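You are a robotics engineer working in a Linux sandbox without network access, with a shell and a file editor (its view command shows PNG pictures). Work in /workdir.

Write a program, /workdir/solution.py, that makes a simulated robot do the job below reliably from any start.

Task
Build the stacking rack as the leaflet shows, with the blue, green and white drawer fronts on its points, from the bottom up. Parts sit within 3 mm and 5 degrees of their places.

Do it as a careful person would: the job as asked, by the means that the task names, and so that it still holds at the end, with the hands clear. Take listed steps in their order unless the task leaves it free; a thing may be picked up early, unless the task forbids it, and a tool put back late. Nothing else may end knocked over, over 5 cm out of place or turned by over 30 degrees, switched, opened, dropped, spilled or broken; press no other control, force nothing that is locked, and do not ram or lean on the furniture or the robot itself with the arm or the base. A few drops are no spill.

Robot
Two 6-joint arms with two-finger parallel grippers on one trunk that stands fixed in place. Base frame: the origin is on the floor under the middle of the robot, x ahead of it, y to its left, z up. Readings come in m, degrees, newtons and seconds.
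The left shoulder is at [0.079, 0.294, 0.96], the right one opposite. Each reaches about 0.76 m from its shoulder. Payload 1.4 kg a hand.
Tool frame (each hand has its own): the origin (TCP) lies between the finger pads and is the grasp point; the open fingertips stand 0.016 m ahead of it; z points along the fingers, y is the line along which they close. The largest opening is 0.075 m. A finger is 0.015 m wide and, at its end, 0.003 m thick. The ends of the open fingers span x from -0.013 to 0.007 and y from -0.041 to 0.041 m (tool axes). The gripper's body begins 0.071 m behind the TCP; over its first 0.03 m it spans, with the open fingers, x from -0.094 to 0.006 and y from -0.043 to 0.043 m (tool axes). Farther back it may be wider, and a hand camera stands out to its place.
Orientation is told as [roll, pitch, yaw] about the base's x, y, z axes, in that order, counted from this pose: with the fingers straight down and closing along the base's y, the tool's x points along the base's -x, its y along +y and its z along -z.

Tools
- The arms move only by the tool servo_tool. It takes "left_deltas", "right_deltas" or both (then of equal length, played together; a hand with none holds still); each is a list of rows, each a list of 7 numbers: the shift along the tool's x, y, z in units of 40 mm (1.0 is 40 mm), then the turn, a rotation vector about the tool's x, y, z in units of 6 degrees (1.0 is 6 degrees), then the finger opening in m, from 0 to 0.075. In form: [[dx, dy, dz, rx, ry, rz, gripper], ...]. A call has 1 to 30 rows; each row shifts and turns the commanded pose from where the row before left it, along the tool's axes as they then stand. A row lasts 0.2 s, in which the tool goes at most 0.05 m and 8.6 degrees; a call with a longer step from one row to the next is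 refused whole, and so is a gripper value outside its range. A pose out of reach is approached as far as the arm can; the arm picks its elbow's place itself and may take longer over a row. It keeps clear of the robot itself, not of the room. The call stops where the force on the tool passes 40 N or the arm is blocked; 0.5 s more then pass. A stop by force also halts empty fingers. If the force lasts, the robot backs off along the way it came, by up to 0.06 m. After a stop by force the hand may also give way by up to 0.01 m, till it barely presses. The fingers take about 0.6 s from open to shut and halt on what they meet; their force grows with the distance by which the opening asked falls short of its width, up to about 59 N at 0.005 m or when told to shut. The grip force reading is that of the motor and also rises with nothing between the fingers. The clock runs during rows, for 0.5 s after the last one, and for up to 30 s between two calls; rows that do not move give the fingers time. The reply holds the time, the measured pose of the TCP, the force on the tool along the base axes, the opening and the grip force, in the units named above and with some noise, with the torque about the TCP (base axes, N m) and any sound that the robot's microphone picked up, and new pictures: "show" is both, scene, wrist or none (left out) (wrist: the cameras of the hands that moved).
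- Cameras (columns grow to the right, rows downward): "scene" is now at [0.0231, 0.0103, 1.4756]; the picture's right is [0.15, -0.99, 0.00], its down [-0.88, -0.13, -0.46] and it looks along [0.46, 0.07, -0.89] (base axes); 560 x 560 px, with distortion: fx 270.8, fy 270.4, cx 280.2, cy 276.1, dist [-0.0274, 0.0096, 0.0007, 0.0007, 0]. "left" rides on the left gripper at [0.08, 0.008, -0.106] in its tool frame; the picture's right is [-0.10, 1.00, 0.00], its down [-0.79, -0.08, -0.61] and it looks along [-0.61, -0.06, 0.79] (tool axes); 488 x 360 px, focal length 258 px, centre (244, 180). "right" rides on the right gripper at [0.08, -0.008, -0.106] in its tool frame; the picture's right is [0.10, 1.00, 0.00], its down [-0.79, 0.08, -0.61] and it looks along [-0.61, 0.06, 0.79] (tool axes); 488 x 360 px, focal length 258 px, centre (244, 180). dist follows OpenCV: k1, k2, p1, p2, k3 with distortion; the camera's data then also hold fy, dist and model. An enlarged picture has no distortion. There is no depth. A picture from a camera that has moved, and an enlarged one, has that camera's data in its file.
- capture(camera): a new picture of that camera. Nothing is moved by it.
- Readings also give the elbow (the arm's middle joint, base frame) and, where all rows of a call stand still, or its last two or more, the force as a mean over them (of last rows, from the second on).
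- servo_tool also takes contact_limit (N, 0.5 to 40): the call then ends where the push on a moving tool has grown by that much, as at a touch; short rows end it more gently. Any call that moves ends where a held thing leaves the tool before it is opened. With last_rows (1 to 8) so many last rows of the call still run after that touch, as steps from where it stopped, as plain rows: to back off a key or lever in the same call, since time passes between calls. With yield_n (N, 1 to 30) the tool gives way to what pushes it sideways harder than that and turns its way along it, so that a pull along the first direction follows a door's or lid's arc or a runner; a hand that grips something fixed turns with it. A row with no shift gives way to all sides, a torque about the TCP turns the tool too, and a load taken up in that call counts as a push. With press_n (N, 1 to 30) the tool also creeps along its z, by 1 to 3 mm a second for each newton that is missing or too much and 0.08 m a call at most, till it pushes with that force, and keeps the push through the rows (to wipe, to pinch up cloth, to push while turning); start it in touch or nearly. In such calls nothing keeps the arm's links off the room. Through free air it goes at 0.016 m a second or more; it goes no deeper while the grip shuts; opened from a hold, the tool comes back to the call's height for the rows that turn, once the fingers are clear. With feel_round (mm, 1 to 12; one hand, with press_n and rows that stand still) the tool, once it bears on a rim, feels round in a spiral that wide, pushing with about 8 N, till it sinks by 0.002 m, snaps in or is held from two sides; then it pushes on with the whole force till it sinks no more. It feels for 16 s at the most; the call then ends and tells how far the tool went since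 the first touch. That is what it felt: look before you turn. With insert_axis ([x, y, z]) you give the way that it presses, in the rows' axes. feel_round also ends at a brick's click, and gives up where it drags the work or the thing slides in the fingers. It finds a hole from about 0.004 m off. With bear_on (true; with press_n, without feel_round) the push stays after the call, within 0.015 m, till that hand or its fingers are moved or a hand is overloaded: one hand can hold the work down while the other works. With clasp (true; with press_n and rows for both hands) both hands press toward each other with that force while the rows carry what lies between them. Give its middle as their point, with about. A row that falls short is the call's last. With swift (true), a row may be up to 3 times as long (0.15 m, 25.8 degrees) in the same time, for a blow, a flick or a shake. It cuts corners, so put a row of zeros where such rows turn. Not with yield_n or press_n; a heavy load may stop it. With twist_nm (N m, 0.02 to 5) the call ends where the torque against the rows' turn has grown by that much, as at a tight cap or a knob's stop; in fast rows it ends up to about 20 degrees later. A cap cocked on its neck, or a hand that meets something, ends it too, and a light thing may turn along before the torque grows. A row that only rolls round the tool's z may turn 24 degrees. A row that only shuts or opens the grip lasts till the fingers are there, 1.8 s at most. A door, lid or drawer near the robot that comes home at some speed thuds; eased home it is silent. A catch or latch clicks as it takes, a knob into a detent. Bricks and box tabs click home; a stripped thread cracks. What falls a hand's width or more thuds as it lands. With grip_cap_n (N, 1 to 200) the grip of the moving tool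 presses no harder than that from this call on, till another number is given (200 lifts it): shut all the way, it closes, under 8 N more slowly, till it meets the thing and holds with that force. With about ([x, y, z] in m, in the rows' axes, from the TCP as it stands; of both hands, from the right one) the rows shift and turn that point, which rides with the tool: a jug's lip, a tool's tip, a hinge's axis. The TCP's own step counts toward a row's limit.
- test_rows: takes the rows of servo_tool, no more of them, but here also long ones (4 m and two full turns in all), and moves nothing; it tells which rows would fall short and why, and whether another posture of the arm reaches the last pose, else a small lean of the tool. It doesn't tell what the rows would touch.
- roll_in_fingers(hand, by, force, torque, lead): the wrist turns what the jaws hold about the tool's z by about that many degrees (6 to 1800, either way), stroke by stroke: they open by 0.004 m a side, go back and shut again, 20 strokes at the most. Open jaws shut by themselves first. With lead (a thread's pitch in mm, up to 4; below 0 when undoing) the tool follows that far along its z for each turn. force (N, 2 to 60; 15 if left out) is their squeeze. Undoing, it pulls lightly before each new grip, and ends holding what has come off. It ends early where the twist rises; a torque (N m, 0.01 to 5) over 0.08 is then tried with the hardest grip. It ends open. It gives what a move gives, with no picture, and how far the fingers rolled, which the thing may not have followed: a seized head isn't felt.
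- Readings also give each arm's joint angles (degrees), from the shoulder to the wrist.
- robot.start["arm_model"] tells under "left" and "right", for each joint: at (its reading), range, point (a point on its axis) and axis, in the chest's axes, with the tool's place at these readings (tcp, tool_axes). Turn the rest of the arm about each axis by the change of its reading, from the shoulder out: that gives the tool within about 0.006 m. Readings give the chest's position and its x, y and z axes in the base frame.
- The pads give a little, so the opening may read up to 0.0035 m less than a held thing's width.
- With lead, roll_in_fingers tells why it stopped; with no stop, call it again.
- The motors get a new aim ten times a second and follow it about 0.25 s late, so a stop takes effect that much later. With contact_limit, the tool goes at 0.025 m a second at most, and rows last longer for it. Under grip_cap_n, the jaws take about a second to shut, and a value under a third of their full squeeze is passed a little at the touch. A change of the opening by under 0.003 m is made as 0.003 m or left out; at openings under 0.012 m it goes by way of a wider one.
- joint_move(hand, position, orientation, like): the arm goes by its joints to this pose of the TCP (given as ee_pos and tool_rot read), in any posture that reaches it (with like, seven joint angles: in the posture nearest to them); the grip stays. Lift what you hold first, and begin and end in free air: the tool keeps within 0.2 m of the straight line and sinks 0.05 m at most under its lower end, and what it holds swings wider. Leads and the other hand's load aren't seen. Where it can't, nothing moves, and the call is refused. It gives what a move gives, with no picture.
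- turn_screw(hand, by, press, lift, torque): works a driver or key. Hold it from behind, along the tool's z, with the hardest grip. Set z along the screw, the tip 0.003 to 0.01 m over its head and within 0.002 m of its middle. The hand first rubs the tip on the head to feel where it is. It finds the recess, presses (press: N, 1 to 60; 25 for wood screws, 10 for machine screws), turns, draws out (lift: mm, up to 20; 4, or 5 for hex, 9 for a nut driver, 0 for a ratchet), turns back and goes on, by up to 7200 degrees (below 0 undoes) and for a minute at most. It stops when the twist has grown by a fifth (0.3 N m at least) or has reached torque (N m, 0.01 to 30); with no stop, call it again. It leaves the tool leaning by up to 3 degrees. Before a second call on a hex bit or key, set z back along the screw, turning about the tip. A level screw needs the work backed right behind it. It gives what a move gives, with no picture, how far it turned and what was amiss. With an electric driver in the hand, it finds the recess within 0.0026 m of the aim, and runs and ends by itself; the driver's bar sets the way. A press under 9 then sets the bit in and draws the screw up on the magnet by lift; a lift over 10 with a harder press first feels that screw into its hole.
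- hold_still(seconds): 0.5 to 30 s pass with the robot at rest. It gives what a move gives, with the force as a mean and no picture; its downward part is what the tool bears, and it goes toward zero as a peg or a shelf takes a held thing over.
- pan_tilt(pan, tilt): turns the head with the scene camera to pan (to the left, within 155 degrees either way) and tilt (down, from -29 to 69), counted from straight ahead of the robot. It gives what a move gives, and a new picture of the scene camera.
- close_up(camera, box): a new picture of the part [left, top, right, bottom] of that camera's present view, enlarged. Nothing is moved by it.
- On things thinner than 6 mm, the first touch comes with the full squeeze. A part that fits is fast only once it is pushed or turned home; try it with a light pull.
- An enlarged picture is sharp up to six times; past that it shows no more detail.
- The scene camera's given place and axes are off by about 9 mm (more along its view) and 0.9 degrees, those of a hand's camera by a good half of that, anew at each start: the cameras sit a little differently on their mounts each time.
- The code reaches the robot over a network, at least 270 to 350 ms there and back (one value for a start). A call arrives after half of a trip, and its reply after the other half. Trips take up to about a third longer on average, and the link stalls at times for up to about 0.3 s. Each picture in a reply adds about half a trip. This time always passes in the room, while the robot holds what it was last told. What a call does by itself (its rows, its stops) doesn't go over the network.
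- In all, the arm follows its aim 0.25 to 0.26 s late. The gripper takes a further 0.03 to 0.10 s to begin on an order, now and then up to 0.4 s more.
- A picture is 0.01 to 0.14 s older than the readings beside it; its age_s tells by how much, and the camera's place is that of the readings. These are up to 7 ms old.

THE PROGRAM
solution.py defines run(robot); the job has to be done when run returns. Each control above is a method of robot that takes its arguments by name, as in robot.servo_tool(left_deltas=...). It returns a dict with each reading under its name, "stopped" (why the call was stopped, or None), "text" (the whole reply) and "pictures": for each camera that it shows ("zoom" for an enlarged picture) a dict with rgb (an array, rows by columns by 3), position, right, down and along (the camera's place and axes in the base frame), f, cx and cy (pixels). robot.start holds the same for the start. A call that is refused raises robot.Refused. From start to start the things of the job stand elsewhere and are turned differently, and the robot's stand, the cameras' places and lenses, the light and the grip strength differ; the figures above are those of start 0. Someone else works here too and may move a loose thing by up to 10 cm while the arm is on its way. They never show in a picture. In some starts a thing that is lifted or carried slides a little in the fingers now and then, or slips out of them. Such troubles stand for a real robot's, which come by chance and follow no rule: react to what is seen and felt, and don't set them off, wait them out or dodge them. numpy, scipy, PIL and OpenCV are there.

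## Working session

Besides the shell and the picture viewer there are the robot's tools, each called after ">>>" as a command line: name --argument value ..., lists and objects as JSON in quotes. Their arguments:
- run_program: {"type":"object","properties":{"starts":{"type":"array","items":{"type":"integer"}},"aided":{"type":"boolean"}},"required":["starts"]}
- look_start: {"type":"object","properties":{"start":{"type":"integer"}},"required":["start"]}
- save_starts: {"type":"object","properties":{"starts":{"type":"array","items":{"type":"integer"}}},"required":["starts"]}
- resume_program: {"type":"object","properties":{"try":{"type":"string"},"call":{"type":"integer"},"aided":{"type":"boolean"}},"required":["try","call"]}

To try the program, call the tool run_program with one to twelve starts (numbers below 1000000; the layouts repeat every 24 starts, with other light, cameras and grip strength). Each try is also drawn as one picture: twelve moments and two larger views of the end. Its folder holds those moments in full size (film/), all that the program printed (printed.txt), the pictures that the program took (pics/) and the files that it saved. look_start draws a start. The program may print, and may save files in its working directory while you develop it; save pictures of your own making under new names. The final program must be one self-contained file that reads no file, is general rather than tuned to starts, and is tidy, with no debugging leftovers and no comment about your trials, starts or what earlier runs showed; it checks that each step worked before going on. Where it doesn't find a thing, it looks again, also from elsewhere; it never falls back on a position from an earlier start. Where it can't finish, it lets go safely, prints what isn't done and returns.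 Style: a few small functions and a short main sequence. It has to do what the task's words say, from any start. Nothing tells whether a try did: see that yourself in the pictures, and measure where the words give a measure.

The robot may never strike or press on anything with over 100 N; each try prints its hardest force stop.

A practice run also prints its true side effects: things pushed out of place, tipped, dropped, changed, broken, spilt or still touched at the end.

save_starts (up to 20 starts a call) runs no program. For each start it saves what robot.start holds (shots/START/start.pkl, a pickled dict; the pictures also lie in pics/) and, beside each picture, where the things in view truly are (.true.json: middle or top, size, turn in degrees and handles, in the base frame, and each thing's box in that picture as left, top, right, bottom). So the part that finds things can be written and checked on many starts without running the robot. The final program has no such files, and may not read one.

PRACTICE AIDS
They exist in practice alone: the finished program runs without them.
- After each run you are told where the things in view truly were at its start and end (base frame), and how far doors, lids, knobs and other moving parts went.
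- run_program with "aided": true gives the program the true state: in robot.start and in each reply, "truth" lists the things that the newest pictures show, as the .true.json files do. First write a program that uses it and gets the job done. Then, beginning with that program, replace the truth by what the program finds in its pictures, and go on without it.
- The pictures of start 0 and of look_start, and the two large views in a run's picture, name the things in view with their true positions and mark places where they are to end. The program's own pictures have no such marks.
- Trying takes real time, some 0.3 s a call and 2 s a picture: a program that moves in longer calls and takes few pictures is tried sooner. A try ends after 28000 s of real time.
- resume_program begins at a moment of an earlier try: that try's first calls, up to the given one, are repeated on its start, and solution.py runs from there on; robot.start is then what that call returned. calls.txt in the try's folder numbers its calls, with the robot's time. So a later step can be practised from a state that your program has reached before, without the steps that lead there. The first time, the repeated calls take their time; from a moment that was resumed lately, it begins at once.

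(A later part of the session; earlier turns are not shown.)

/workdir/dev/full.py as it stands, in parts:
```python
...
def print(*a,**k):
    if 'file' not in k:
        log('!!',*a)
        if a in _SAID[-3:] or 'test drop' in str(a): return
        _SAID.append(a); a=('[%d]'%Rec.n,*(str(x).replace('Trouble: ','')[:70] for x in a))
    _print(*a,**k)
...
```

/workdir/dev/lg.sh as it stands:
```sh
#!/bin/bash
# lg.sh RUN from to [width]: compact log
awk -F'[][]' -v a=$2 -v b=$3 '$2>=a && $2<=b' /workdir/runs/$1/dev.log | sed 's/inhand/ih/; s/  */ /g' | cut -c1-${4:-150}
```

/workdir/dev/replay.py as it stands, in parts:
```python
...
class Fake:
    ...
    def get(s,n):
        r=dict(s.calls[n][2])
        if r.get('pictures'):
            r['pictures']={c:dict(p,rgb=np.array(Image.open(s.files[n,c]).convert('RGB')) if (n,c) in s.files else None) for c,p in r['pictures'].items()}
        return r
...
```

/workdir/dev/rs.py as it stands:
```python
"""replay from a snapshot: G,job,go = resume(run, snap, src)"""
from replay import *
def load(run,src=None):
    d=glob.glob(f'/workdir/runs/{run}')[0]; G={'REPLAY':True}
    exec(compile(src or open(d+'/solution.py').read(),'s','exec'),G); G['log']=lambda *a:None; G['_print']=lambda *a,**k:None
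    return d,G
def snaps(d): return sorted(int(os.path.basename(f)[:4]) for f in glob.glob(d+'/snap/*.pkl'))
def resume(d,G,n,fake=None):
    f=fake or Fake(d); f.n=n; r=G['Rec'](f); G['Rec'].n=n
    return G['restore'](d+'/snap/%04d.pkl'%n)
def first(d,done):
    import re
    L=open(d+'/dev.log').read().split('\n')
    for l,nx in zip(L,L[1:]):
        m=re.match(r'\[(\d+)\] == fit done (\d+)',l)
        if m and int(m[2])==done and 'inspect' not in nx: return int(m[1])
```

>>> run_program --starts '[39,312,313,314,315,316,317,324,325,326,328,329]' --aided true

```text
start 39: the program ran to its end; ended at 1187 s after 509 calls; force stops 0; side effects: none; picture: runs/041_start39/film.png
truly, at the start (base frame, m): rack base middle [0.481, 0.272, 0.764], turned 87.0 degrees; pointed rail middle [0.273, 0.048, 0.751], turned 0.0 degrees; pointed rail middle [0.378, 0.037, 0.751], turned 157.0 degrees; blue slab front middle [0.438, 0.597, 0.761], turned -87.0 degrees; rack post middle [0.272, -0.159, 0.785], turned -107.0 degrees; rack post middle [0.342, -0.115, 0.785], turned -87.0 degrees; rack post middle [0.503, -0.092, 0.785], turned -123.0 degrees; rack post middle [0.627, -0.097, 0.785], turned -96.0 degrees; pointed rail middle [0.335, -0.32, 0.751], turned 91.0 degrees; pointed rail middle [0.45, -0.01, 0.751], turned 0.0 degrees; green slab front middle [0.566, 0.621, 0.761], turned 82.0 degrees; rack post middle [0.418, -0.143, 0.785], turned -68.0 degrees; rack post middle [0.462, -0.259, 0.785], turned -77.0 degrees; rack post middle [0.395, -0.098, 0.785], turned -102.0 degrees; rack post middle [0.535, -0.232, 0.785], turned -61.0 degrees; pointed rail middle [0.499, 0.029, 0.751], turned 177.0 degrees
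truly, at the end (base frame, m): rack base middle [0.483, 0.322, 0.764], turned 68.0 degrees; pointed rail middle [0.515, 0.401, 0.771], turned 68.0 degrees; pointed rail middle [0.452, 0.244, 0.771], turned -112.0 degrees; blue slab front middle [0.482, 0.323, 0.803], turned -112.0 degrees; rack post middle [0.511, 0.22, 0.817], turned 11.0 degrees; rack post middle [0.575, 0.377, 0.891], turned -100.0 degrees; rack post middle [0.456, 0.425, 0.891], turned -25.0 degrees; pointed rail middle [0.452, 0.243, 0.919], turned 68.0 degrees; pointed rail middle [0.452, 0.243, 0.845], turned 68.0 degrees; green slab front middle [0.484, 0.321, 0.877], turned 68.0 degrees; rack post middle [0.392, 0.267, 0.817], turned -45.0 degrees; rack post middle [0.511, 0.219, 0.891], turned -40.0 degrees; rack post middle [0.456, 0.425, 0.817], turned -61.0 degrees; rack post middle [0.392, 0.267, 0.891], turned -33.0 degrees; pointed rail middle [0.515, 0.401, 0.845], turned -112.0 degrees; pointed rail middle [0.515, 0.4, 0.919], turned -112.0 degrees
[509] The rack is built.

start 312: the program ran to its end; ended at 1416 s after 609 calls; force stops 0; side effects: none; picture: runs/041_start312/film.png
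truly, at the start (base frame, m): rack base middle [0.588, 0.299, 0.764], turned -93.0 degrees; pointed rail middle [0.446, 0.032, 0.751], turned 77.0 degrees; pointed rail middle [0.564, -0.056, 0.751], turned -94.0 degrees; blue slab front middle [0.524, 0.576, 0.761], turned -86.0 degrees; rack post middle [0.37, -0.079, 0.785], turned -122.0 degrees; rack post middle [0.426, -0.054, 0.785], turned -61.0 degrees; rack post middle [0.517, -0.158, 0.785], turned -93.0 degrees; rack post middle [0.627, -0.151, 0.785], turned -101.0 degrees; pointed rail middle [0.486, 0.101, 0.751], turned -90.0 degrees; pointed rail middle [0.446, -0.306, 0.751], turned 77.0 degrees; green slab front middle [0.655, 0.57, 0.761], turned -84.0 degrees; rack post middle [0.404, -0.131, 0.785], turned -107.0 degrees; rack post middle [0.465, -0.166, 0.785], turned -115.0 degrees; rack post middle [0.507, -0.206, 0.785], turned -89.0 degrees; rack post middle [0.653, -0.212, 0.785], turned -54.0 degrees; pointed rail middle [0.765, 0.176, 0.751], turned 44.0 degrees
truly, at the end (base frame, m): rack base middle [0.498, 0.273, 0.764], turned -140.0 degrees; pointed rail middle [0.564, 0.328, 0.771], turned 40.0 degrees; blue slab front middle [0.499, 0.274, 0.803], turned -140.0 degrees; rack post middle [0.522, 0.377, 0.817], turned 88.0 degrees; rack post middle [0.605, 0.28, 0.891], turned -100.0 degrees; rack post middle [0.475, 0.17, 0.891], turned -56.0 degrees; pointed rail middle [0.434, 0.218, 0.771], turned -140.0 degrees; pointed rail middle [0.564, 0.329, 0.919], turned 40.0 degrees; green slab front middle [0.499, 0.273, 0.877], turned -140.0 degrees; rack post middle [0.475, 0.17, 0.817], turned -108.0 degrees; rack post middle [0.392, 0.267, 0.817], turned 3.0 degrees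; rack post middle [0.522, 0.377, 0.891], turned 52.0 degrees; rack post middle [0.392, 0.267, 0.891], turned -42.0 degrees; pointed rail middle [0.434, 0.218, 0.919], turned 40.0 degrees; pointed rail middle [0.434, 0.218, 0.845], turned 41.0 degrees; white slab front middle [0.498, 0.274, 0.951], turned -140.0 degrees
[389] the post cannot be lined up.
[609] The rack is built.

start 313: the program ran to its end; ended at 1187 s after 512 calls; force stops 0; side effects: none; picture: runs/041_start313/film.png
truly, at the start (base frame, m): rack base middle [0.511, 0.203, 0.764], turned -97.0 degrees; pointed rail middle [0.293, -0.057, 0.751], turned 139.0 degrees; pointed rail middle [0.404, -0.068, 0.751], turned -3.0 degrees; blue slab front middle [0.429, 0.494, 0.761], turned -91.0 degrees; rack post middle [0.303, -0.165, 0.785], turned -85.0 degrees; rack post middle [0.386, -0.187, 0.785], turned -84.0 degrees; rack post middle [0.559, -0.199, 0.785], turned -91.0 degrees; rack post middle [0.475, -0.213, 0.785], turned -57.0 degrees; pointed rail middle [0.522, -0.346, 0.751], turned 36.0 degrees; pointed rail middle [0.473, -0.036, 0.751], turned -2.0 degrees; green slab front middle [0.579, 0.534, 0.761], turned -91.0 degrees; rack post middle [0.259, -0.22, 0.785], turned -106.0 degrees; rack post middle [0.314, -0.286, 0.785], turned -72.0 degrees; rack post middle [0.373, -0.289, 0.785], turned -110.0 degrees; rack post middle [0.4, -0.242, 0.785], turned -75.0 degrees; pointed rail middle [0.531, -0.071, 0.751], turned 175.0 degrees
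truly, at the end (base frame, m): rack base middle [0.42, 0.182, 0.764], turned -67.0 degrees; pointed rail middle [0.453, 0.103, 0.771], turned -68.0 degrees; pointed rail middle [0.388, 0.26, 0.771], turned 113.0 degrees; blue slab front middle [0.419, 0.182, 0.803], turned -67.0 degrees; rack post middle [0.329, 0.236, 0.817], turned -119.0 degrees; rack post middle [0.394, 0.079, 0.891], turned -81.0 degrees; rack post middle [0.394, 0.079, 0.817], turned -47.0 degrees; pointed rail middle [0.453, 0.103, 0.919], turned 112.0 degrees; pointed rail middle [0.453, 0.103, 0.845], turned 113.0 degrees; green slab front middle [0.421, 0.181, 0.877], turned -67.0 degrees; rack post middle [0.447, 0.285, 0.891], turned 41.0 degrees; rack post middle [0.329, 0.236, 0.891], turned 17.0 degrees; rack post middle [0.512, 0.127, 0.891], turned 11.0 degrees; pointed rail middle [0.388, 0.26, 0.845], turned -67.0 degrees; pointed rail middle [0.388, 0.261, 0.919], turned -68.0 degrees; white slab front middle [0.421, 0.182, 0.951], turned -67.0 degrees
[422] the left arm fell short: stopped in row 10 (left hand): the held thing
[512] The rack is built.

start 314: the program ran to its end; ended at 1358 s after 577 calls; force stops 0; side effects: none; picture: runs/041_start314/film.png
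truly, at the start (base frame, m): rack base middle [0.51, 0.265, 0.764], turned -91.0 degrees; pointed rail middle [0.337, -0.011, 0.751], turned -1.0 degrees; pointed rail middle [0.441, 0.049, 0.751], turned 13.0 degrees; blue slab front middle [0.472, 0.554, 0.761], turned -89.0 degrees; rack post middle [0.451, -0.067, 0.785], turned -107.0 degrees; rack post middle [0.376, -0.139, 0.785], turned -107.0 degrees; rack post middle [0.46, -0.132, 0.785], turned -86.0 degrees; rack post middle [0.602, -0.062, 0.785], turned -119.0 degrees; pointed rail middle [0.702, 0.044, 0.751], turned -6.0 degrees; pointed rail middle [0.503, 0.033, 0.751], turned 2.0 degrees; green slab front middle [0.623, 0.575, 0.761], turned -86.0 degrees; rack post middle [0.297, -0.127, 0.785], turned -103.0 degrees; rack post middle [0.426, -0.243, 0.785], turned -69.0 degrees; rack post middle [0.626, -0.135, 0.785], turned -101.0 degrees; rack post middle [0.536, -0.208, 0.785], turned -67.0 degrees; pointed rail middle [0.613, 0.054, 0.751], turned -1.0 degrees
truly, at the end (base frame, m): rack base middle [0.478, 0.329, 0.764], turned -126.0 degrees; pointed rail middle [0.529, 0.397, 0.771], turned 53.0 degrees; pointed rail middle [0.428, 0.26, 0.771], turned 54.0 degrees; blue slab front middle [0.479, 0.329, 0.803], turned -126.0 degrees; rack post middle [0.477, 0.435, 0.817], turned 52.0 degrees; rack post middle [0.479, 0.222, 0.817], turned -95.0 degrees; rack post middle [0.376, 0.298, 0.817], turned 43.0 degrees; rack post middle [0.581, 0.359, 0.891], turned -123.0 degrees; pointed rail middle [0.428, 0.26, 0.919], turned 53.0 degrees; pointed rail middle [0.428, 0.26, 0.845], turned 54.0 degrees; green slab front middle [0.478, 0.328, 0.877], turned -127.0 degrees; rack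 post middle [0.478, 0.435, 0.891], turned 91.0 degrees; rack post middle [0.479, 0.222, 0.891], turned -63.0 degrees; rack post middle [0.376, 0.298, 0.891], turned 17.0 degrees; pointed rail middle [0.529, 0.397, 0.919], turned 54.0 degrees; pointed rail middle [0.529, 0.397, 0.845], turned 53.0 degrees
[577] The rack is built.

start 315: the program ran to its end; ended at 1271 s after 540 calls; force stops 0; side effects: none; picture: runs/041_start315/film.png
truly, at the start (base frame, m): rack base middle [0.495, 0.3, 0.764], turned -90.0 degrees; pointed rail middle [0.356, 0.051, 0.751], turned 19.0 degrees; pointed rail middle [0.286, -0.004, 0.751], turned 1.0 degrees; blue slab front middle [0.479, 0.636, 0.761], turned -87.0 degrees; rack post middle [0.344, -0.107, 0.785], turned -118.0 degrees; rack post middle [0.446, -0.108, 0.785], turned -99.0 degrees; rack post middle [0.509, -0.094, 0.785], turned -107.0 degrees; rack post middle [0.558, -0.102, 0.785], turned -77.0 degrees; pointed rail middle [0.457, 0.013, 0.751], turned 156.0 degrees; pointed rail middle [0.75, 0.241, 0.751], turned -112.0 degrees; green slab front middle [0.62, 0.657, 0.761], turned -101.0 degrees; rack post middle [0.35, -0.172, 0.785], turned -80.0 degrees; rack post middle [0.491, -0.198, 0.785], turned -86.0 degrees; rack post middle [0.618, -0.15, 0.785], turned -67.0 degrees; rack post middle [0.569, -0.163, 0.785], turned -77.0 degrees; pointed rail middle [0.549, 0.037, 0.751], turned 169.0 degrees
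truly, at the end (base frame, m): rack base middle [0.453, 0.338, 0.764], turned -117.0 degrees; pointed rail middle [0.492, 0.413, 0.771], turned 62.0 degrees; pointed rail middle [0.414, 0.262, 0.771], turned 63.0 degrees; blue slab front middle [0.451, 0.338, 0.803], turned -117.0 degrees; rack post middle [0.435, 0.443, 0.817], turned 66.0 degrees; rack post middle [0.357, 0.292, 0.817], turned -93.0 degrees; rack post middle [0.549, 0.384, 0.891], turned -72.0 degrees; pointed rail middle [0.492, 0.413, 0.845], turned -118.0 degrees; pointed rail middle [0.492, 0.413, 0.919], turned -117.0 degrees; green slab front middle [0.454, 0.339, 0.877], turned -117.0 degrees; rack post middle [0.47, 0.233, 0.817], turned -51.0 degrees; rack post middle [0.47, 0.233, 0.891], turned -63.0 degrees; rack post middle [0.357, 0.292, 0.891], turned -17.0 degrees; rack post middle [0.435, 0.442, 0.891], turned 61.0 degrees; pointed rail middle [0.414, 0.262, 0.845], turned -117.0 degrees; pointed rail middle [0.414, 0.262, 0.919], turned -118.0 degrees
[540] The rack is built.

start 316: the program ran to its end; ended at 1142 s after 487 calls; force stops 0; side effects: none; picture: runs/041_start316/film.png
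truly, at the start (base frame, m): rack base middle [0.57, 0.265, 0.764], turned 2.0 degrees; pointed rail middle [0.325, 0.021, 0.751], turned 6.0 degrees; pointed rail middle [0.396, 0.04, 0.751], turned 1.0 degrees; blue slab front middle [0.472, 0.659, 0.761], turned -87.0 degrees; rack post middle [0.339, -0.092, 0.785], turned -86.0 degrees; rack post middle [0.407, -0.104, 0.785], turned -94.0 degrees; rack post middle [0.544, 0.013, 0.785], turned -88.0 degrees; rack post middle [0.59, 0.027, 0.785], turned -115.0 degrees; pointed rail middle [0.452, -0.004, 0.751], turned -2.0 degrees; pointed rail middle [0.5, 0.018, 0.751], turned -2.0 degrees; green slab front middle [0.615, 0.641, 0.761], turned -74.0 degrees; rack post middle [0.364, -0.19, 0.785], turned -90.0 degrees; rack post middle [0.41, -0.195, 0.785], turned -115.0 degrees; rack post middle [0.537, -0.095, 0.785], turned -100.0 degrees; rack post middle [0.496, -0.166, 0.785], turned -94.0 degrees; pointed rail middle [0.739, 0.093, 0.751], turned -130.0 degrees
truly, at the end (base frame, m): rack base middle [0.491, 0.264, 0.764], turned 38.0 degrees; pointed rail middle [0.425, 0.211, 0.771], turned 38.0 degrees; blue slab front middle [0.49, 0.264, 0.803], turned -141.0 degrees; rack post middle [0.464, 0.161, 0.817], turned -130.0 degrees; rack post middle [0.598, 0.266, 0.891], turned -136.0 degrees; pointed rail middle [0.558, 0.316, 0.845], turned 38.0 degrees; pointed rail middle [0.425, 0.211, 0.845], turned 38.0 degrees; green slab front middle [0.491, 0.265, 0.877], turned -142.0 degrees; rack post middle [0.385, 0.261, 0.817], turned 21.0 degrees; rack post middle [0.518, 0.366, 0.891], turned 27.0 degrees; rack post middle [0.464, 0.161, 0.891], turned -109.0 degrees; rack post middle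 [0.384, 0.261, 0.891], turned 20.0 degrees; pointed rail middle [0.558, 0.317, 0.919], turned -142.0 degrees; pointed rail middle [0.425, 0.211, 0.919], turned -141.0 degrees; white slab front middle [0.492, 0.263, 0.951], turned -140.0 degrees; tie bar middle [0.531, 0.213, 0.926], turned -142.0 degrees
[487] The rack is built.

start 317: the program ran to its end; ended at 1431 s after 602 calls; force stops 0; side effects: none; picture: runs/041_start317/film.png
truly, at the start (base frame, m): rack base middle [0.502, 0.299, 0.764], turned -92.0 degrees; pointed rail middle [0.316, 0.012, 0.751], turned 18.0 degrees; pointed rail middle [0.398, 0.024, 0.751], turned -4.0 degrees; blue slab front middle [0.492, 0.664, 0.761], turned -102.0 degrees; rack post middle [0.349, -0.108, 0.785], turned -88.0 degrees; rack post middle [0.481, -0.046, 0.785], turned -100.0 degrees; rack post middle [0.43, -0.092, 0.785], turned -75.0 degrees; rack post middle [0.549, -0.1, 0.785], turned -105.0 degrees; pointed rail middle [0.549, 0.082, 0.751], turned 29.0 degrees; pointed rail middle [0.352, -0.157, 0.751], turned 84.0 degrees; green slab front middle [0.642, 0.654, 0.761], turned -85.0 degrees; rack post middle [0.412, -0.208, 0.785], turned -87.0 degrees; rack post middle [0.487, -0.208, 0.785], turned -86.0 degrees; rack post middle [0.494, -0.118, 0.785], turned -58.0 degrees; rack post middle [0.573, -0.148, 0.785], turned -115.0 degrees; pointed rail middle [0.761, 0.082, 0.751], turned -65.0 degrees
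truly, at the end (base frame, m): rack base middle [0.47, 0.366, 0.764], turned -127.0 degrees; pointed rail middle [0.521, 0.434, 0.771], turned 53.0 degrees; pointed rail middle [0.419, 0.298, 0.771], turned 53.0 degrees; blue slab front middle [0.469, 0.367, 0.803], turned -127.0 degrees; rack post middle [0.469, 0.259, 0.817], turned -103.0 degrees; rack post middle [0.47, 0.472, 0.817], turned 83.0 degrees; rack post middle [0.47, 0.472, 0.891], turned 27.0 degrees; pointed rail middle [0.521, 0.434, 0.845], turned 53.0 degrees; pointed rail middle [0.418, 0.298, 0.845], turned 53.0 degrees; green slab front middle [0.47, 0.365, 0.877], turned -127.0 degrees; rack post middle [0.572, 0.395, 0.891], turned -64.0 degrees; rack post middle [0.469, 0.259, 0.891], turned -75.0 degrees; rack post middle [0.367, 0.337, 0.817], turned 88.0 degrees; rack post middle [0.367, 0.336, 0.891], turned 16.0 degrees; pointed rail middle [0.418, 0.297, 0.919], turned -127.0 degrees; pointed rail middle [0.521, 0.434, 0.919], turned -127.0 degrees
[602] The rack is built.

start 324: the program ran to its end; ended at 2057 s after 931 calls; force stops 0; side effects: none; picture: runs/041_start324/film.png
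truly, at the start (base frame, m): rack base middle [0.563, 0.286, 0.764], turned -113.0 degrees; pointed rail middle [0.323, -0.028, 0.751], turned -8.0 degrees; pointed rail middle [0.394, -0.049, 0.751], turned -5.0 degrees; blue slab front middle [0.49, 0.604, 0.761], turned -94.0 degrees; rack post middle [0.295, -0.158, 0.785], turned -73.0 degrees; rack post middle [0.429, -0.163, 0.785], turned -88.0 degrees; rack post middle [0.601, -0.109, 0.785], turned -76.0 degrees; rack post middle [0.498, -0.132, 0.785], turned -120.0 degrees; pointed rail middle [0.448, 0.01, 0.751], turned 2.0 degrees; pointed rail middle [0.523, 0.003, 0.751], turned -19.0 degrees; green slab front middle [0.625, 0.603, 0.761], turned -96.0 degrees; rack post middle [0.37, -0.18, 0.785], turned -83.0 degrees; rack post middle [0.417, -0.213, 0.785], turned -83.0 degrees; rack post middle [0.496, -0.177, 0.785], turned -76.0 degrees; pointed rail middle [0.671, 0.031, 0.751], turned -75.0 degrees; pointed rail middle [0.553, -0.307, 0.751], turned 85.0 degrees
truly, at the end (base frame, m): rack base middle [0.49, 0.285, 0.764], turned -150.0 degrees; pointed rail middle [0.417, 0.242, 0.771], turned 30.0 degrees; blue slab front middle [0.489, 0.284, 0.803], turned -149.0 degrees; rack post middle [0.449, 0.186, 0.817], turned -91.0 degrees; rack post middle [0.449, 0.186, 0.891], turned -56.0 degrees; rack post middle [0.384, 0.297, 0.817], turned 20.0 degrees; pointed rail middle [0.417, 0.241, 0.845], turned 30.0 degrees; green slab front middle [0.49, 0.284, 0.877], turned -150.0 degrees; rack post middle [0.531, 0.383, 0.817], turned 70.0 degrees; rack post middle [0.596, 0.272, 0.891], turned -69.0 degrees; rack post middle [0.531, 0.383, 0.891], turned 44.0 degrees; rack post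 middle [0.384, 0.297, 0.891], turned 25.0 degrees; pointed rail middle [0.563, 0.327, 0.919], turned -150.0 degrees; pointed rail middle [0.416, 0.241, 0.919], turned 30.0 degrees; white slab front middle [0.49, 0.283, 0.951], turned 32.0 degrees; tie bar middle [0.457, 0.34, 0.926], turned 30.0 degrees
[126] the left arm fell short: stopped in row 7 (left hand): the held thing 
[513] the tie does not sit right.
[573] the white front does not go home.
[836] the tie lies otherwise than it seemed.
[931] The rack is built.

start 325: the program ran to its end; ended at 1254 s after 524 calls; force stops 0; side effects: none; picture: runs/041_start325/film.png
truly, at the start (base frame, m): rack base middle [0.509, 0.286, 0.764], turned -95.0 degrees; pointed rail middle [0.304, -0.015, 0.751], turned -8.0 degrees; pointed rail middle [0.439, 0.036, 0.751], turned -12.0 degrees; blue slab front middle [0.474, 0.578, 0.761], turned -90.0 degrees; rack post middle [0.311, -0.146, 0.785], turned -122.0 degrees; rack post middle [0.444, -0.08, 0.785], turned -89.0 degrees; rack post middle [0.456, -0.138, 0.785], turned -96.0 degrees; rack post middle [0.619, -0.141, 0.785], turned -58.0 degrees; pointed rail middle [0.681, -0.063, 0.751], turned 86.0 degrees; pointed rail middle [0.523, -0.01, 0.751], turned -5.0 degrees; green slab front middle [0.615, 0.605, 0.761], turned -81.0 degrees; rack post middle [0.352, -0.211, 0.785], turned -105.0 degrees; rack post middle [0.539, -0.156, 0.785], turned -106.0 degrees; rack post middle [0.438, -0.208, 0.785], turned -123.0 degrees; rack post middle [0.533, -0.21, 0.785], turned -109.0 degrees; pointed rail middle [0.754, 0.16, 0.751], turned -62.0 degrees
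truly, at the end (base frame, m): rack base middle [0.449, 0.263, 0.764], turned -70.0 degrees; pointed rail middle [0.478, 0.183, 0.771], turned 110.0 degrees; pointed rail middle [0.42, 0.343, 0.771], turned 110.0 degrees; blue slab front middle [0.449, 0.263, 0.803], turned -71.0 degrees; rack post middle [0.36, 0.322, 0.817], turned -135.0 degrees; rack post middle [0.36, 0.322, 0.891], turned 6.0 degrees; pointed rail middle [0.478, 0.183, 0.919], turned 109.0 degrees; pointed rail middle [0.478, 0.183, 0.845], turned 109.0 degrees; green slab front middle [0.447, 0.264, 0.877], turned -70.0 degrees; rack post middle [0.417, 0.162, 0.817], turned -162.0 degrees; rack post middle [0.48, 0.365, 0.891], turned -40.0 degrees; rack post middle [0.538, 0.204, 0.891], turned -57.0 degrees; rack post middle [0.417, 0.162, 0.891], turned -11.0 degrees; pointed rail middle [0.421, 0.343, 0.845], turned -70.0 degrees; pointed rail middle [0.42, 0.344, 0.919], turned 110.0 degrees; white slab front middle [0.451, 0.264, 0.951], turned -71.0 degrees
[524] The rack is built.

start 326: the program ran to its end; ended at 1487 s after 607 calls; force stops 0; side effects: none; picture: runs/041_start326/film.png
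truly, at the start (base frame, m): rack base middle [0.511, 0.251, 0.764], turned 168.0 degrees; pointed rail middle [0.285, -0.08, 0.751], turned 3.0 degrees; pointed rail middle [0.337, -0.078, 0.751], turned 3.0 degrees; blue slab front middle [0.429, 0.498, 0.761], turned -91.0 degrees; rack post middle [0.303, -0.197, 0.785], turned -72.0 degrees; rack post middle [0.363, -0.202, 0.785], turned -80.0 degrees; rack post middle [0.568, -0.18, 0.785], turned -66.0 degrees; rack post middle [0.478, -0.14, 0.785], turned -59.0 degrees; pointed rail middle [0.404, -0.064, 0.751], turned 0.0 degrees; pointed rail middle [0.482, 0.016, 0.751], turned 180.0 degrees; green slab front middle [0.575, 0.51, 0.761], turned -94.0 degrees; rack post middle [0.248, -0.286, 0.785], turned -80.0 degrees; rack post middle [0.429, -0.307, 0.785], turned -105.0 degrees; rack post middle [0.366, -0.255, 0.785], turned -102.0 degrees; rack post middle [0.517, -0.196, 0.785], turned -109.0 degrees; pointed rail middle [0.737, 0.116, 0.751], turned 133.0 degrees
truly, at the end (base frame, m): rack base middle [0.426, 0.234, 0.764], turned -159.0 degrees; pointed rail middle [0.347, 0.202, 0.771], turned 22.0 degrees; blue slab front middle [0.426, 0.234, 0.803], turned -158.0 degrees; rack post middle [0.481, 0.324, 0.891], turned -124.0 degrees; rack post middle [0.37, 0.143, 0.817], turned 39.0 degrees; pointed rail middle [0.505, 0.265, 0.845], turned 21.0 degrees; pointed rail middle [0.347, 0.203, 0.845], turned -159.0 degrees; green slab front middle [0.425, 0.234, 0.877], turned -159.0 degrees; rack post middle [0.323, 0.263, 0.891], turned -89.0 degrees; rack post middle [0.37, 0.143, 0.891], turned 34.0 degrees; rack post middle [0.528, 0.205, 0.891], turned -99.0 degrees; rack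 post middle [0.323, 0.262, 0.817], turned -16.0 degrees; pointed rail middle [0.346, 0.203, 0.919], turned 21.0 degrees; pointed rail middle [0.505, 0.265, 0.919], turned -159.0 degrees; white slab front middle [0.426, 0.232, 0.951], turned 23.0 degrees; tie bar middle [0.402, 0.293, 0.926], turned 21.0 degrees
[310] the left arm fell short: stopped in row 6 (left hand): the held thing 
[538] the tie does not sit right.
[607] The rack is built.

start 328: the program ran to its end; ended at 1391 s after 613 calls; force stops 0; side effects: none; picture: runs/041_start328/film.png
truly, at the start (base frame, m): rack base middle [0.496, 0.31, 0.764], turned -86.0 degrees; pointed rail middle [0.297, 0.127, 0.751], turned 179.0 degrees; pointed rail middle [0.503, 0.135, 0.751], turned -84.0 degrees; blue slab front middle [0.486, 0.608, 0.761], turned -89.0 degrees; rack post middle [0.33, -0.082, 0.785], turned -83.0 degrees; rack post middle [0.371, -0.091, 0.785], turned -90.0 degrees; rack post middle [0.436, -0.096, 0.785], turned -53.0 degrees; rack post middle [0.594, -0.099, 0.785], turned -110.0 degrees; pointed rail middle [0.422, 0.022, 0.751], turned 115.0 degrees; pointed rail middle [0.717, 0.1, 0.751], turned 38.0 degrees; green slab front middle [0.619, 0.612, 0.761], turned -96.0 degrees; rack post middle [0.364, -0.202, 0.785], turned -65.0 degrees; rack post middle [0.412, -0.14, 0.785], turned -80.0 degrees; rack post middle [0.539, -0.113, 0.785], turned -127.0 degrees; rack post middle [0.651, -0.122, 0.785], turned -90.0 degrees; pointed rail middle [0.475, -0.293, 0.751], turned 97.0 degrees
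truly, at the end (base frame, m): rack base middle [0.414, 0.294, 0.764], turned -53.0 degrees; pointed rail middle [0.465, 0.226, 0.845], turned -53.0 degrees; pointed rail middle [0.465, 0.226, 0.771], turned -53.0 degrees; blue slab front middle [0.411, 0.292, 0.803], turned -56.0 degrees; rack post middle [0.414, 0.187, 0.817], turned -140.0 degrees; rack post middle [0.414, 0.4, 0.891], turned -41.0 degrees; pointed rail middle [0.363, 0.362, 0.771], turned 127.0 degrees; pointed rail middle [0.363, 0.362, 0.845], turned 127.0 degrees; green slab front middle [0.415, 0.292, 0.877], turned -53.0 degrees; rack post middle [0.516, 0.265, 0.891], turned 31.0 degrees; rack post middle [0.311, 0.323, 0.817], turned 2.0 degrees; rack post middle [0.414, 0.187, 0.891], turned -132.0 degrees; rack post middle [0.311, 0.323, 0.891], turned -35.0 degrees; pointed rail middle [0.465, 0.226, 0.919], turned 127.0 degrees; pointed rail middle [0.363, 0.362, 0.919], turned 127.0 degrees; white slab front middle [0.413, 0.294, 0.951], turned 127.0 degrees
[41] the left arm fell short: stopped in row 4 (left hand): the held thing 
[465] the left arm has no clear path.
[613] The rack is built.

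start 329: the program ran to its end; ended at 1283 s after 511 calls; force stops 0; side effects: none; picture: runs/041_start329/film.png
truly, at the start (base frame, m): rack base middle [0.556, 0.17, 0.764], turned 172.0 degrees; pointed rail middle [0.298, -0.217, 0.751], turned 166.0 degrees; pointed rail middle [0.367, -0.101, 0.751], turned 4.0 degrees; blue slab front middle [0.464, 0.514, 0.761], turned -90.0 degrees; rack post middle [0.369, -0.218, 0.785], turned -83.0 degrees; rack post middle [0.514, -0.202, 0.785], turned -53.0 degrees; rack post middle [0.43, -0.236, 0.785], turned -55.0 degrees; rack post middle [0.517, -0.256, 0.785], turned -87.0 degrees; pointed rail middle [0.463, -0.046, 0.751], turned -19.0 degrees; pointed rail middle [0.407, -0.381, 0.751], turned -96.0 degrees; green slab front middle [0.599, 0.475, 0.761], turned -96.0 degrees; rack post middle [0.371, -0.269, 0.785], turned -56.0 degrees; rack post middle [0.42, -0.288, 0.785], turned -91.0 degrees; rack post middle [0.573, -0.22, 0.785], turned -93.0 degrees; rack post middle [0.538, -0.295, 0.785], turned -80.0 degrees; pointed rail middle [0.591, -0.11, 0.751], turned 3.0 degrees
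truly, at the end (base frame, m): rack base middle [0.464, 0.164, 0.764], turned -154.0 degrees; blue slab front middle [0.463, 0.164, 0.803], turned -154.0 degrees; rack post middle [0.513, 0.258, 0.891], turned 68.0 degrees; rack post middle [0.36, 0.185, 0.891], turned -28.0 degrees; pointed rail middle [0.388, 0.126, 0.771], turned 25.0 degrees; pointed rail middle [0.388, 0.127, 0.845], turned 26.0 degrees; green slab front middle [0.464, 0.164, 0.877], turned -154.0 degrees; rack post middle [0.415, 0.069, 0.817], turned -81.0 degrees; rack post middle [0.36, 0.185, 0.817], turned 4.0 degrees; rack post middle [0.415, 0.069, 0.891], turned 71.0 degrees; pointed rail middle [0.54, 0.201, 0.919], turned 26.0 degrees; pointed rail middle [0.388, 0.126, 0.919], turned 25.0 degrees; white slab front middle [0.465, 0.162, 0.951], turned -153.0 degrees; tie bar middle [0.437, 0.221, 0.926], turned 26.0 degrees; tie bar middle [0.492, 0.106, 0.926], turned 26.0 degrees
[511] The rack is built.
```

```bash
cd /workdir/dev; cat sm.sh; grep -n "FRONT\|!!\|>> clasp\|STOP" ../runs/041_start328/dev.log | sed 's/  */ /g' | cut -d: -f2- | cut -c1-130; cat tr.py | head -30
```

```text
#!/bin/bash
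# short story of runs
for d in /workdir/runs/$1; do echo "=== $(basename $d)"; python3 - $d <<'P'
import sys,re
out=[];n=0
for l in open(sys.argv[1]+'/dev.log'):
    m=re.match(r'\[(\d+)\] (.*)',l)
    if not m: continue
    n,t=m.groups(); w=t.split()
    if w[:2]==['>>','clasp']: out.append('\n'*0+'[%s]%s:%s%s'%(n,w[2][0].upper(),w[3],'s'*int(w[7])))
    elif w[:2]==['>>','put']: out.append('>'); tries=0
    elif w[:1]==['misfit']: out[-1]+='.'; last=w[1]+'/'+w[2]
    elif w[:2] in(['>>','drag'],['>>','pull'],['>>','tow'],['>>','press'],['>>','topple']): out.append('[%s]'%n+t[3:].upper().split('T=')[0])
    elif w[:2]==['>>','ADOPT']: out.append('<%s>'%re.sub(r' +',' ',t[9:]))
    elif 'test drop' in t: pass
    elif w[:1]==['!!']: out.append('[%s]'%n+t.replace('Trouble: ','').replace('the ','')[:90])
    elif w[:2]==['FRONT','head']: out.append('{%s}'%t[11:].replace('  ',' ').replace('[ ','['))
    elif w[:2] in(['==','seek'],['>>','detect_rack']) or w[0]=='MISSING': out.append('[%s]'%n+t[:40])
    elif w[:2]==['==','survey']: out.append('S')
    elif w[0] in('STOP/SOUND','END','FINAL'): out.append('[%s]'%n+t[:24]+'..'+t[45:90] if w[0]!='END' else t)
print(' '.join(out))
P
done
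[30] >> clasp left ti5 cost 1.4 skew 0 pitch 18 at [0.31 0.32 0.74] grip [-31. 0. 24.] head 0 t=75
[40] STOP/SOUND stopped in row 4 (left hand): the held thing left the tool; the commanded pose is now the measured one []
[41] !! Trouble: the left arm fell short: stopped in row 4 (left hand): the held thing left the tool; the commanded pose is now th
[50] >> clasp left ti4 cost 2.1 skew 0 pitch 18 at [0.36 0.31 0.74] grip [-31. 0. 24.] head 0 t=0
[65] >> clasp left ti5 cost 2.2 skew 0 pitch 27 at [0.33 0.36 0.74] grip [-46. 0. 24.] head 0 t=154
[81] >> clasp left ba0 cost 1.8 skew 0 pitch 30 at [0.49 0.31 0.74] grip [-85. 64. 41.] head -40 t=196
[114] >> clasp left ra8 cost 0.2 skew 0 pitch 18 at [0.5 0.13 0.74] grip [ 1. 0. 20.] head 0 t=0
[132] >> clasp left ra9 cost 0.2 skew 0 pitch 18 at [0.42 0.02 0.74] grip [ 1. 0. 20.] head 0 t=294
[155] >> clasp left bl1 cost 0.0 skew 0 pitch 18 at [0.48 0.61 0.74] grip [ 0. 0. 39.] head 90 t=0
[170] FRONT wrist bl1 [-0.6 -0.7] true [-0.6 -0.8]
[177] FRONT head bl1 [-0.4 -0.7] true [-0.6 -0.8]
[177] >> clasp left po12 cost 0.0 skew 0 pitch 18 at [ 0.33 -0.08 0.74] grip [ 0. 0. 52.] head -15 t=0
[193] >> clasp left po15 cost 0.0 skew 0 pitch 18 at [ 0.37 -0.09 0.74] grip [ 0. 0. 52.] head -60 t=427
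[209] >> clasp left po13 cost 0.1 skew 0 pitch 26 at [ 0.43 -0.1 0.74] grip [ 0. 0. 52.] head 90 t=466
[223] >> clasp left po16 cost 0.1 skew 0 pitch 26 at [ 0.41 -0.14 0.74] grip [ 0. 0. 52.] head -45 t=500
[240] FRONT wrist bl1 [-0.7 -0.3] true [-0. 0.]
[247] FRONT head bl1 [-0.1 -0.1] true [-0. 0.]
[247] >> clasp left ra11 cost 0.1 skew 0 pitch 18 at [0.29 0.12 0.74] grip [ 1. 0. 20.] head -0 t=0
[265] >> clasp left ra7 cost 1.7 skew 1 pitch 48 at [0.71 0.1 0.74] grip [-38. 0. 19.] head -0 t=597
[281] FRONT wrist bl1 [-0.4 -0.3] true [-0. 0.]
[288] FRONT head bl1 [-0.4 0.3] true [-0. 0.]
[288] >> clasp left gr2 cost 0.6 skew 0 pitch 54 at [0.61 0.61 0.74] grip [ 0. 0. 37.] head 90 t=0
[304] FRONT wrist gr2 [-0.2 1.2] true [-1. 2.1]
[311] FRONT head gr2 [-0.3 1.5] true [-1.1 2.1]
[311] >> clasp left po14 cost 0.1 skew 0 pitch 34 at [ 0.36 -0.2 0.74] grip [ 0. 0. 52.] head -60 t=0
[329] >> clasp right po17 cost 0.3 skew 0 pitch 42 at [ 0.54 -0.12 0.74] grip [ 0. 0. 51.] head 45 t=742
[345] FRONT wrist gr2 [-0.7 1.6] true [-1. 2.1]
[353] FRONT head gr2 [-0.4 1.8] true [-1. 2.1]
[353] >> clasp left gr2 cost 0.0 skew 0 pitch 18 at [0.41 0.29 0.85] grip [ 0. 0. 39.] head 90 t=0
[369] >> clasp left po18 cost 0.6 skew 0 pitch 54 at [ 0.59 -0.1 0.74] grip [ 0. 0. 50.] head -30 t=830
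[387] >> clasp right po19 cost 1.0 skew 0 pitch 54 at [ 0.65 -0.12 0.74] grip [ 0. 0. 50.] head 15 t=879
[404] FRONT wrist gr2 [ 0.3 -0.2] true [-0.1 0.1]
[412] FRONT head gr2 [ 0.3 -0.1] true [-0. 0.1]
[412] >> clasp right ra6 cost 1.4 skew 0 pitch 48 at [ 0.47 -0.3 0.74] grip [-53. 0. 19.] head 0 t=0
[432] >> clasp left ra10 cost 2.3 skew 1 pitch 48 at [0.67 0.31 0.74] grip [-38. 0. 19.] head 0 t=995
[441] STOP/SOUND stopped in row 4 (left hand): the held thing left the tool; the commanded pose is now the measured one []
[442] !! Trouble: the left arm fell short: stopped in row 4 (left hand): the held thing left the tool; the commanded pose is now t
[451] >> clasp left ra10 cost 1.7 skew 0 pitch 30 at [0.66 0.29 0.75] grip [-62. 20. 6.] head 0 t=0
[465] !! Trouble: the left arm has no clear path.
[467] !! Trouble: the left arm has no clear path.
[483] >> clasp left ra10 cost 1.3 skew 0 pitch 50 at [0.55 0.52 0.75] grip [64. 20. 6.] head -63 t=0
[504] >> clasp left ra10 cost 0.3 skew 0 pitch 10 at [0.52 0.52 0.74] grip [-3. 0. 20.] head 0 t=0
[520] FRONT wrist gr2 [-1.8 -0.2] true [-2.2 0.5]
[527] FRONT head gr2 [-1.8 -0.1] true [-2.2 0.5]
[527] >> clasp left wh3 cost 0.0 skew 0 pitch 18 at [0.36 0.6 0.74] grip [ 0. 0. 39.] head 90 t=0
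[542] FRONT wrist wh3 [ 0.3 -0.9] 
[549] FRONT head wh3 [ 0.4 -0.6] 
[549] >> clasp left ti4 cost 0.6 skew 0 pitch 26 at [ 0.5 -0.03 0.74] grip [-33. 0. 24.] head 0 t=0
[567] >> clasp left ti5 cost 0.9 skew 0 pitch 34 at [0.39 0.81 0.74] grip [-36. 0. 23.] head 0 t=1297
[584] FRONT wrist wh3 [-0.3 -1.9] 
[591] FRONT head wh3 [-0.2 -2.4] 
[591] >> clasp left wh3 cost 0.1 skew 0 pitch 26 at [0.41 0.29 0.93] grip [ 0. 0. 39.] head 90 t=0
[606] FRONT wrist wh3 [ 0.4 -0.6] 
[613] FRONT head wh3 [ 0.6 -0.4] 
[613] !! The rack is built.
"""tr.py RUN n n ... : truth of things near the rack, in the base's axes"""
from replay import *
f=Fake(glob.glob('/workdir/runs/'+sys.argv[1])[0]); base=None
want=set(map(int,sys.argv[2:]))
for n,c in enumerate(f.calls):
    t=c[2].get('truth') or []
    if n in want: print(n,len(t),[(o['name'][:12],o['centre'],o['yaw'],o['tilt']) for o in t if not any(k in o['name'] for k in ('post','rail','blue','green'))])
```

```bash
cd /workdir/dev; ./lg.sh 041_start328 432 530 190; cat > t9.py <<'E'
from rs import *
f=Fake(glob.glob('/workdir/runs/'+sys.argv[1])[0]); last={}
for n,c in enumerate(f.calls):
    for o in c[2].get('truth') or []:
        if any(k in o['name'] for k in sys.argv[2].split(',')):
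            v=(tuple(o['centre']),o['yaw'])
            if last.get(o['name'])!=v and n>int(sys.argv[3]): print(n,o['name'][:10],v)
            last[o['name']]=v
E
python3 t9.py 041_start328 blue,base,green 400
```

```text
[432] >> clasp left ra10 cost 2.3 skew 1 pitch 48 at [0.67 0.31 0.74] grip [-38. 0. 19.] head 0 t=995
[435] see cam1.9mm/0.32 *ra10:0.92
[436] see cam0.5mm/0.16 *ra10:0.87
[440] see cam0.0mm/0.00 *ra10:0.92 ih [ 1.7 -0.6 1.2 -0.2 0.2 -0.4]
[440] >> put ra10 [0.36 0.36 0.91] t=1015
[441] STOP/SOUND stopped in row 4 (left hand): the held thing left the tool; the commanded pose is now the measured one []
[442] !! Trouble: the left arm fell short: stopped in row 4 (left hand): the held thing left the tool; the commanded pose is now the measured one.
[444] == survey done 15
[451] see cam0.0mm/0.00 ti5:0.92 gr2:0.94 wh3:0.99 ra6:0.94 po19:0.88 ti4:0.96 po18:0.80 ba0:0.86 po17:0.87 bl1:0.94 po14:0.76 po15:0.93 po16:0.90 ra7:0.97 ra9:0.84 ra11:0.96 ra8:0.87
[451] >> ADOPT ra10 0.94/29 lean [0.66 0.29 0.75] tilt 90
[451] == fit done 15
[451] misfit 315.5 -155.9
[451] misfit 315.5 -155.9
[451] >> clasp left ra10 cost 1.7 skew 0 pitch 30 at [0.66 0.29 0.75] grip [-62. 20. 6.] head 0 t=0
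[454] see cam0.1mm/0.03 *ra10:0.92
[455] see cam0.9mm/0.14 po12:0.82 *ra10:0.85
[459] see cam0.4mm/0.05 po12:0.93 *ra10:0.89 ih [ 1.5 0.8 -0.5 -0.4 0.6 0.3]
[459] >> put ra10 [0.53 0.56 0.75] t=1055
[461] see cam0.4mm/0.47 wh3:0.99 ti5:1.00 *ra10:0.87 ih [-0.8 -7.1 3.2 -1.3 -2.2 -6.2]
[462] see cam0.6mm/0.25 wh3:0.99 ti5:0.89 *ra10:0.91 ih [-0.4 -0.2 -0.2 0.7 -0. 0.1]
[462] misfit 2.4 16.1
[463] see cam0.6mm/0.10 wh3:0.99 *ra10:0.90 ih [ 0.1 -0. -0.1 0.3 0. 0.1]
[463] misfit 5.3 8.1
[463] misfit 5.3 8.1
[465] see cam0.4mm/0.11 wh3:1.00 *ra10:0.95 ih [ 0. 0.1 -0.1 0.3 0. 0.1]
[465] !! Trouble: the left arm has no clear path.
[467] >> put ra10 [0.53 0.5 0.75] t=1074
[467] !! Trouble: the left arm has no clear path.
[469] >> put ra10 [0.54 0.52 0.75] t=1078
[471] see cam0.0mm/0.00 *ra10:0.88 ih [-0.1 0.5 0. -0.1 0. -0. ]
[472] see cam0.5mm/0.23 wh3:0.98 *ra10:0.95 ih [ 0.2 0.3 -0.1 0.2 -0. 0.1]
[472] misfit 2.1 18.4
[473] see cam2.1mm/0.38 wh3:0.96 *ra10:0.90 ih [ 0.2 0.1 -0. 0. 0.1 -0. ]
[473] misfit 7.9 4.1
[473] >> release width 11.0 t=1089
[476] == survey done 15
[483] see cam0.0mm/0.00 ti5:0.92 gr2:0.96 ra6:0.88 wh3:0.99 po19:0.88 ti4:0.96 po18:0.83 ba0:0.78 po17:0.77 bl1:0.94 po14:0.75 po15:0.94 po16:0.78 ra7:0.95 ra9:0.85 ra11:0.94 ra8:0.85
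[483] >> ADOPT ra10 0.97/28 lean [0.55 0.52 0.75] tilt 138
[483] == fit done 15
[483] misfit 247.6 -151.6
[483] misfit 247.6 -151.6
[483] >> clasp left ra10 cost 1.3 skew 0 pitch 50 at [0.55 0.52 0.75] grip [64. 20. 6.] head -63 t=0
[485] see cam0.1mm/0.02 *ra10:0.98
[486] see cam0.1mm/0.08 wh3:1.00 *ra10:0.97
[490] see cam0.0mm/0.00 *ra10:0.98 ih [ 1.3 0.6 -0.2 -0.6 -0.2 -0.5]
[490] >> put ra10 [0.51 0.52 0.75] t=1124
[492] see cam1.3mm/0.28 wh3:0.94 ba0:0.99 ra9:0.49 *ra10:0.96 ih [-0.3 -0.3 0.4 0.2 -0. 0.2]
[493] see cam0.4mm/0.09 wh3:0.90 *ra10:0.98 ih [-0.2 -0.2 0.2 0.1 -0. 0.1]
[493] misfit 0.6 17.2
[494] see cam0.2mm/0.03 wh3:0.97 *ra10:0.99 ih [-0.3 -0.3 0. 0.1 0. 0.1]
[494] misfit 4.7 1.5
[494] >> release width 11.0 t=1136
[497] == survey done 15
[504] see cam0.1mm/0.01 ti5:0.92 gr2:0.93 ra6:0.92 wh3:0.99 po19:0.86 ti4:0.96 po18:0.86 ba0:0.76 bl1:0.94 po17:0.85 po14:0.80 po15:0.94 po16:0.83 ra7:0.93 ra9:0.81 ra11:0.96 ra8:0.89
[504] >> ADOPT ra10 0.88/56 table [0.52 0.52 0.74] tilt 0
[504] == fit done 15
[504] >> clasp left ra10 cost 0.3 skew 0 pitch 10 at [0.52 0.52 0.74] grip [-3. 0. 20.] head 0 t=0
[506] see cam2.4mm/0.54 ba0:0.99 ra9:0.80 bl1:0.86 po13:0.90 ra8:0.79 gr2:0.96 ra11:0.84 ra7:0.91 wh3:0.85 *ra10:0.86
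[507] see cam2.2mm/0.35 bl1:0.95 ba0:0.94 ra9:0.80 po13:0.91 ra8:0.69 wh3:0.93 *ra10:0.73
[511] see cam1.8mm/0.32 ba0:1.00 bl1:0.89 ra9:0.88 po13:0.91 ra8:0.80 po12:0.73 wh3:0.95 *ra10:0.88 ih [-3.8 0. 2.6 0.1 -0.5 0.1]
[511] >> put ra10 [0.36 0.36 0.91] t=1173
[513] see cam0.7mm/0.28 wh3:0.97 gr2:0.97 ra6:0.90 po14:0.86 po19:0.70 ra11:0.90 po18:0.81 *ra10:0.89 ih [-0.1 0.1 0.1 0.2 0. 0. ]
[514] see cam0.2mm/0.14 wh3:0.98 gr2:0.95 ra6:0.87 po14:0.91 ra11:0.91 po15:0.83 *ra10:0.89 ih [-0. 0. 0. 0.1 0. 0. ]
[514] VEC [-0.5 1.9 33.6 0.1 0.2]
[514] misfit 2.0 33.8
[515] see cam0.1mm/0.02 wh3:0.98 gr2:0.95 ra6:0.88 po14:0.90 ra11:0.91 *ra10:0.90 ih [-0. 0. 0. 0.1 0. 0. ]
[515] VEC [ 1. -0.1 34.1 0.1 -0.2]
[515] misfit 1.1 34.3
[516] see cam0.2mm/0.03 wh3:0.98 gr2:0.97 ra6:0.88 po14:0.90 bl1:0.94 ra11:0.94 po15:0.92 *ra10:0.89 ih [-0. 0. 0. 0.1 -0. 0. ]
[516] VEC [-0.5 0.3 18.6 0.1 -0.2]
[516] misfit 0.7 18.8
[516] misfit 0.7 18.8
[516] misfit 0.7 18.8
[516] misfit 0.7 18.8
[516] misfit 0.7 18.8
[517] see cam0.5mm/0.13 wh3:0.99 gr2:0.97 po14:0.86 ra6:0.88 po19:0.92 bl1:0.94 po18:0.95 po15:0.94 *ra10:0.87 ih [-0. 0. 0. 0.1 -0. 0. ]
[517] VEC [-0.3 0.3 -0.2 0.1 -0.3]
[517] misfit 0.5 0.1
[517] >> release width 24.9 t=1191
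[520] see cam0.3mm/0.08 wh3:0.99 gr2:0.97 ra6:0.90 po14:0.90 po18:0.87 po19:0.98 ra11:0.93 *ra10:0.91
[520] misfit 0.5 0.1
[520] == fit done 16
[520] == inspect done 16
[520] FRONT wrist gr2 [-1.8 -0.2] true [-2.2 0.5]
[520] == survey done 16
[527] see cam0.1mm/0.00 ti5:0.92 gr2:0.96 wh3:0.99 ti4:0.96 ba0:0.78 bl1:0.91 po17:0.87 po19:0.85 po14:0.80 po18:0.78 po15:0.94 po16:0.81 ra7:0.94 ra11:0.94 ra8:0.85 ra9:0.86 *ra6:0.91 *ra10
[527] FRONT head gr2 [-1.8 -0.1] true [-2.2 0.5]
[527] offs gr2 [-1.8 -0.1 0.4] ra6 [-0.2 0.3 -0.2] ra10 [ 0.1 -0.2 -0. ] True
[527] == rescue done 16
[527] == fit done 16
[527] >> clasp left wh3 cost 0.0 skew 0 pitch 18 at [0.36 0.6 0.74] grip [ 0. 0. 39.] head 90 t=0
[529] see cam1.1mm/0.24 ba0:1.00 po13:0.84 ra9:0.77 bl1:0.99 po18:0.79 *wh3:0.98
[530] see cam1.1mm/0.07 ba0:0.99 po13:0.75 ra9:0.58 *wh3:0.98
455 green slab ((0.413, 0.295, 0.877), -53.0)
463 blue slab  ((0.412, 0.293, 0.804), -56.0)
464 blue slab  ((0.411, 0.292, 0.803), -56.0)
467 green slab ((0.414, 0.294, 0.878), -53.0)
468 green slab ((0.414, 0.294, 0.877), -53.0)
469 green slab ((0.415, 0.292, 0.877), -53.0)
581 green slab ((0.415, 0.293, 0.877), -53.0)
582 green slab ((0.415, 0.292, 0.877), -53.0)
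```

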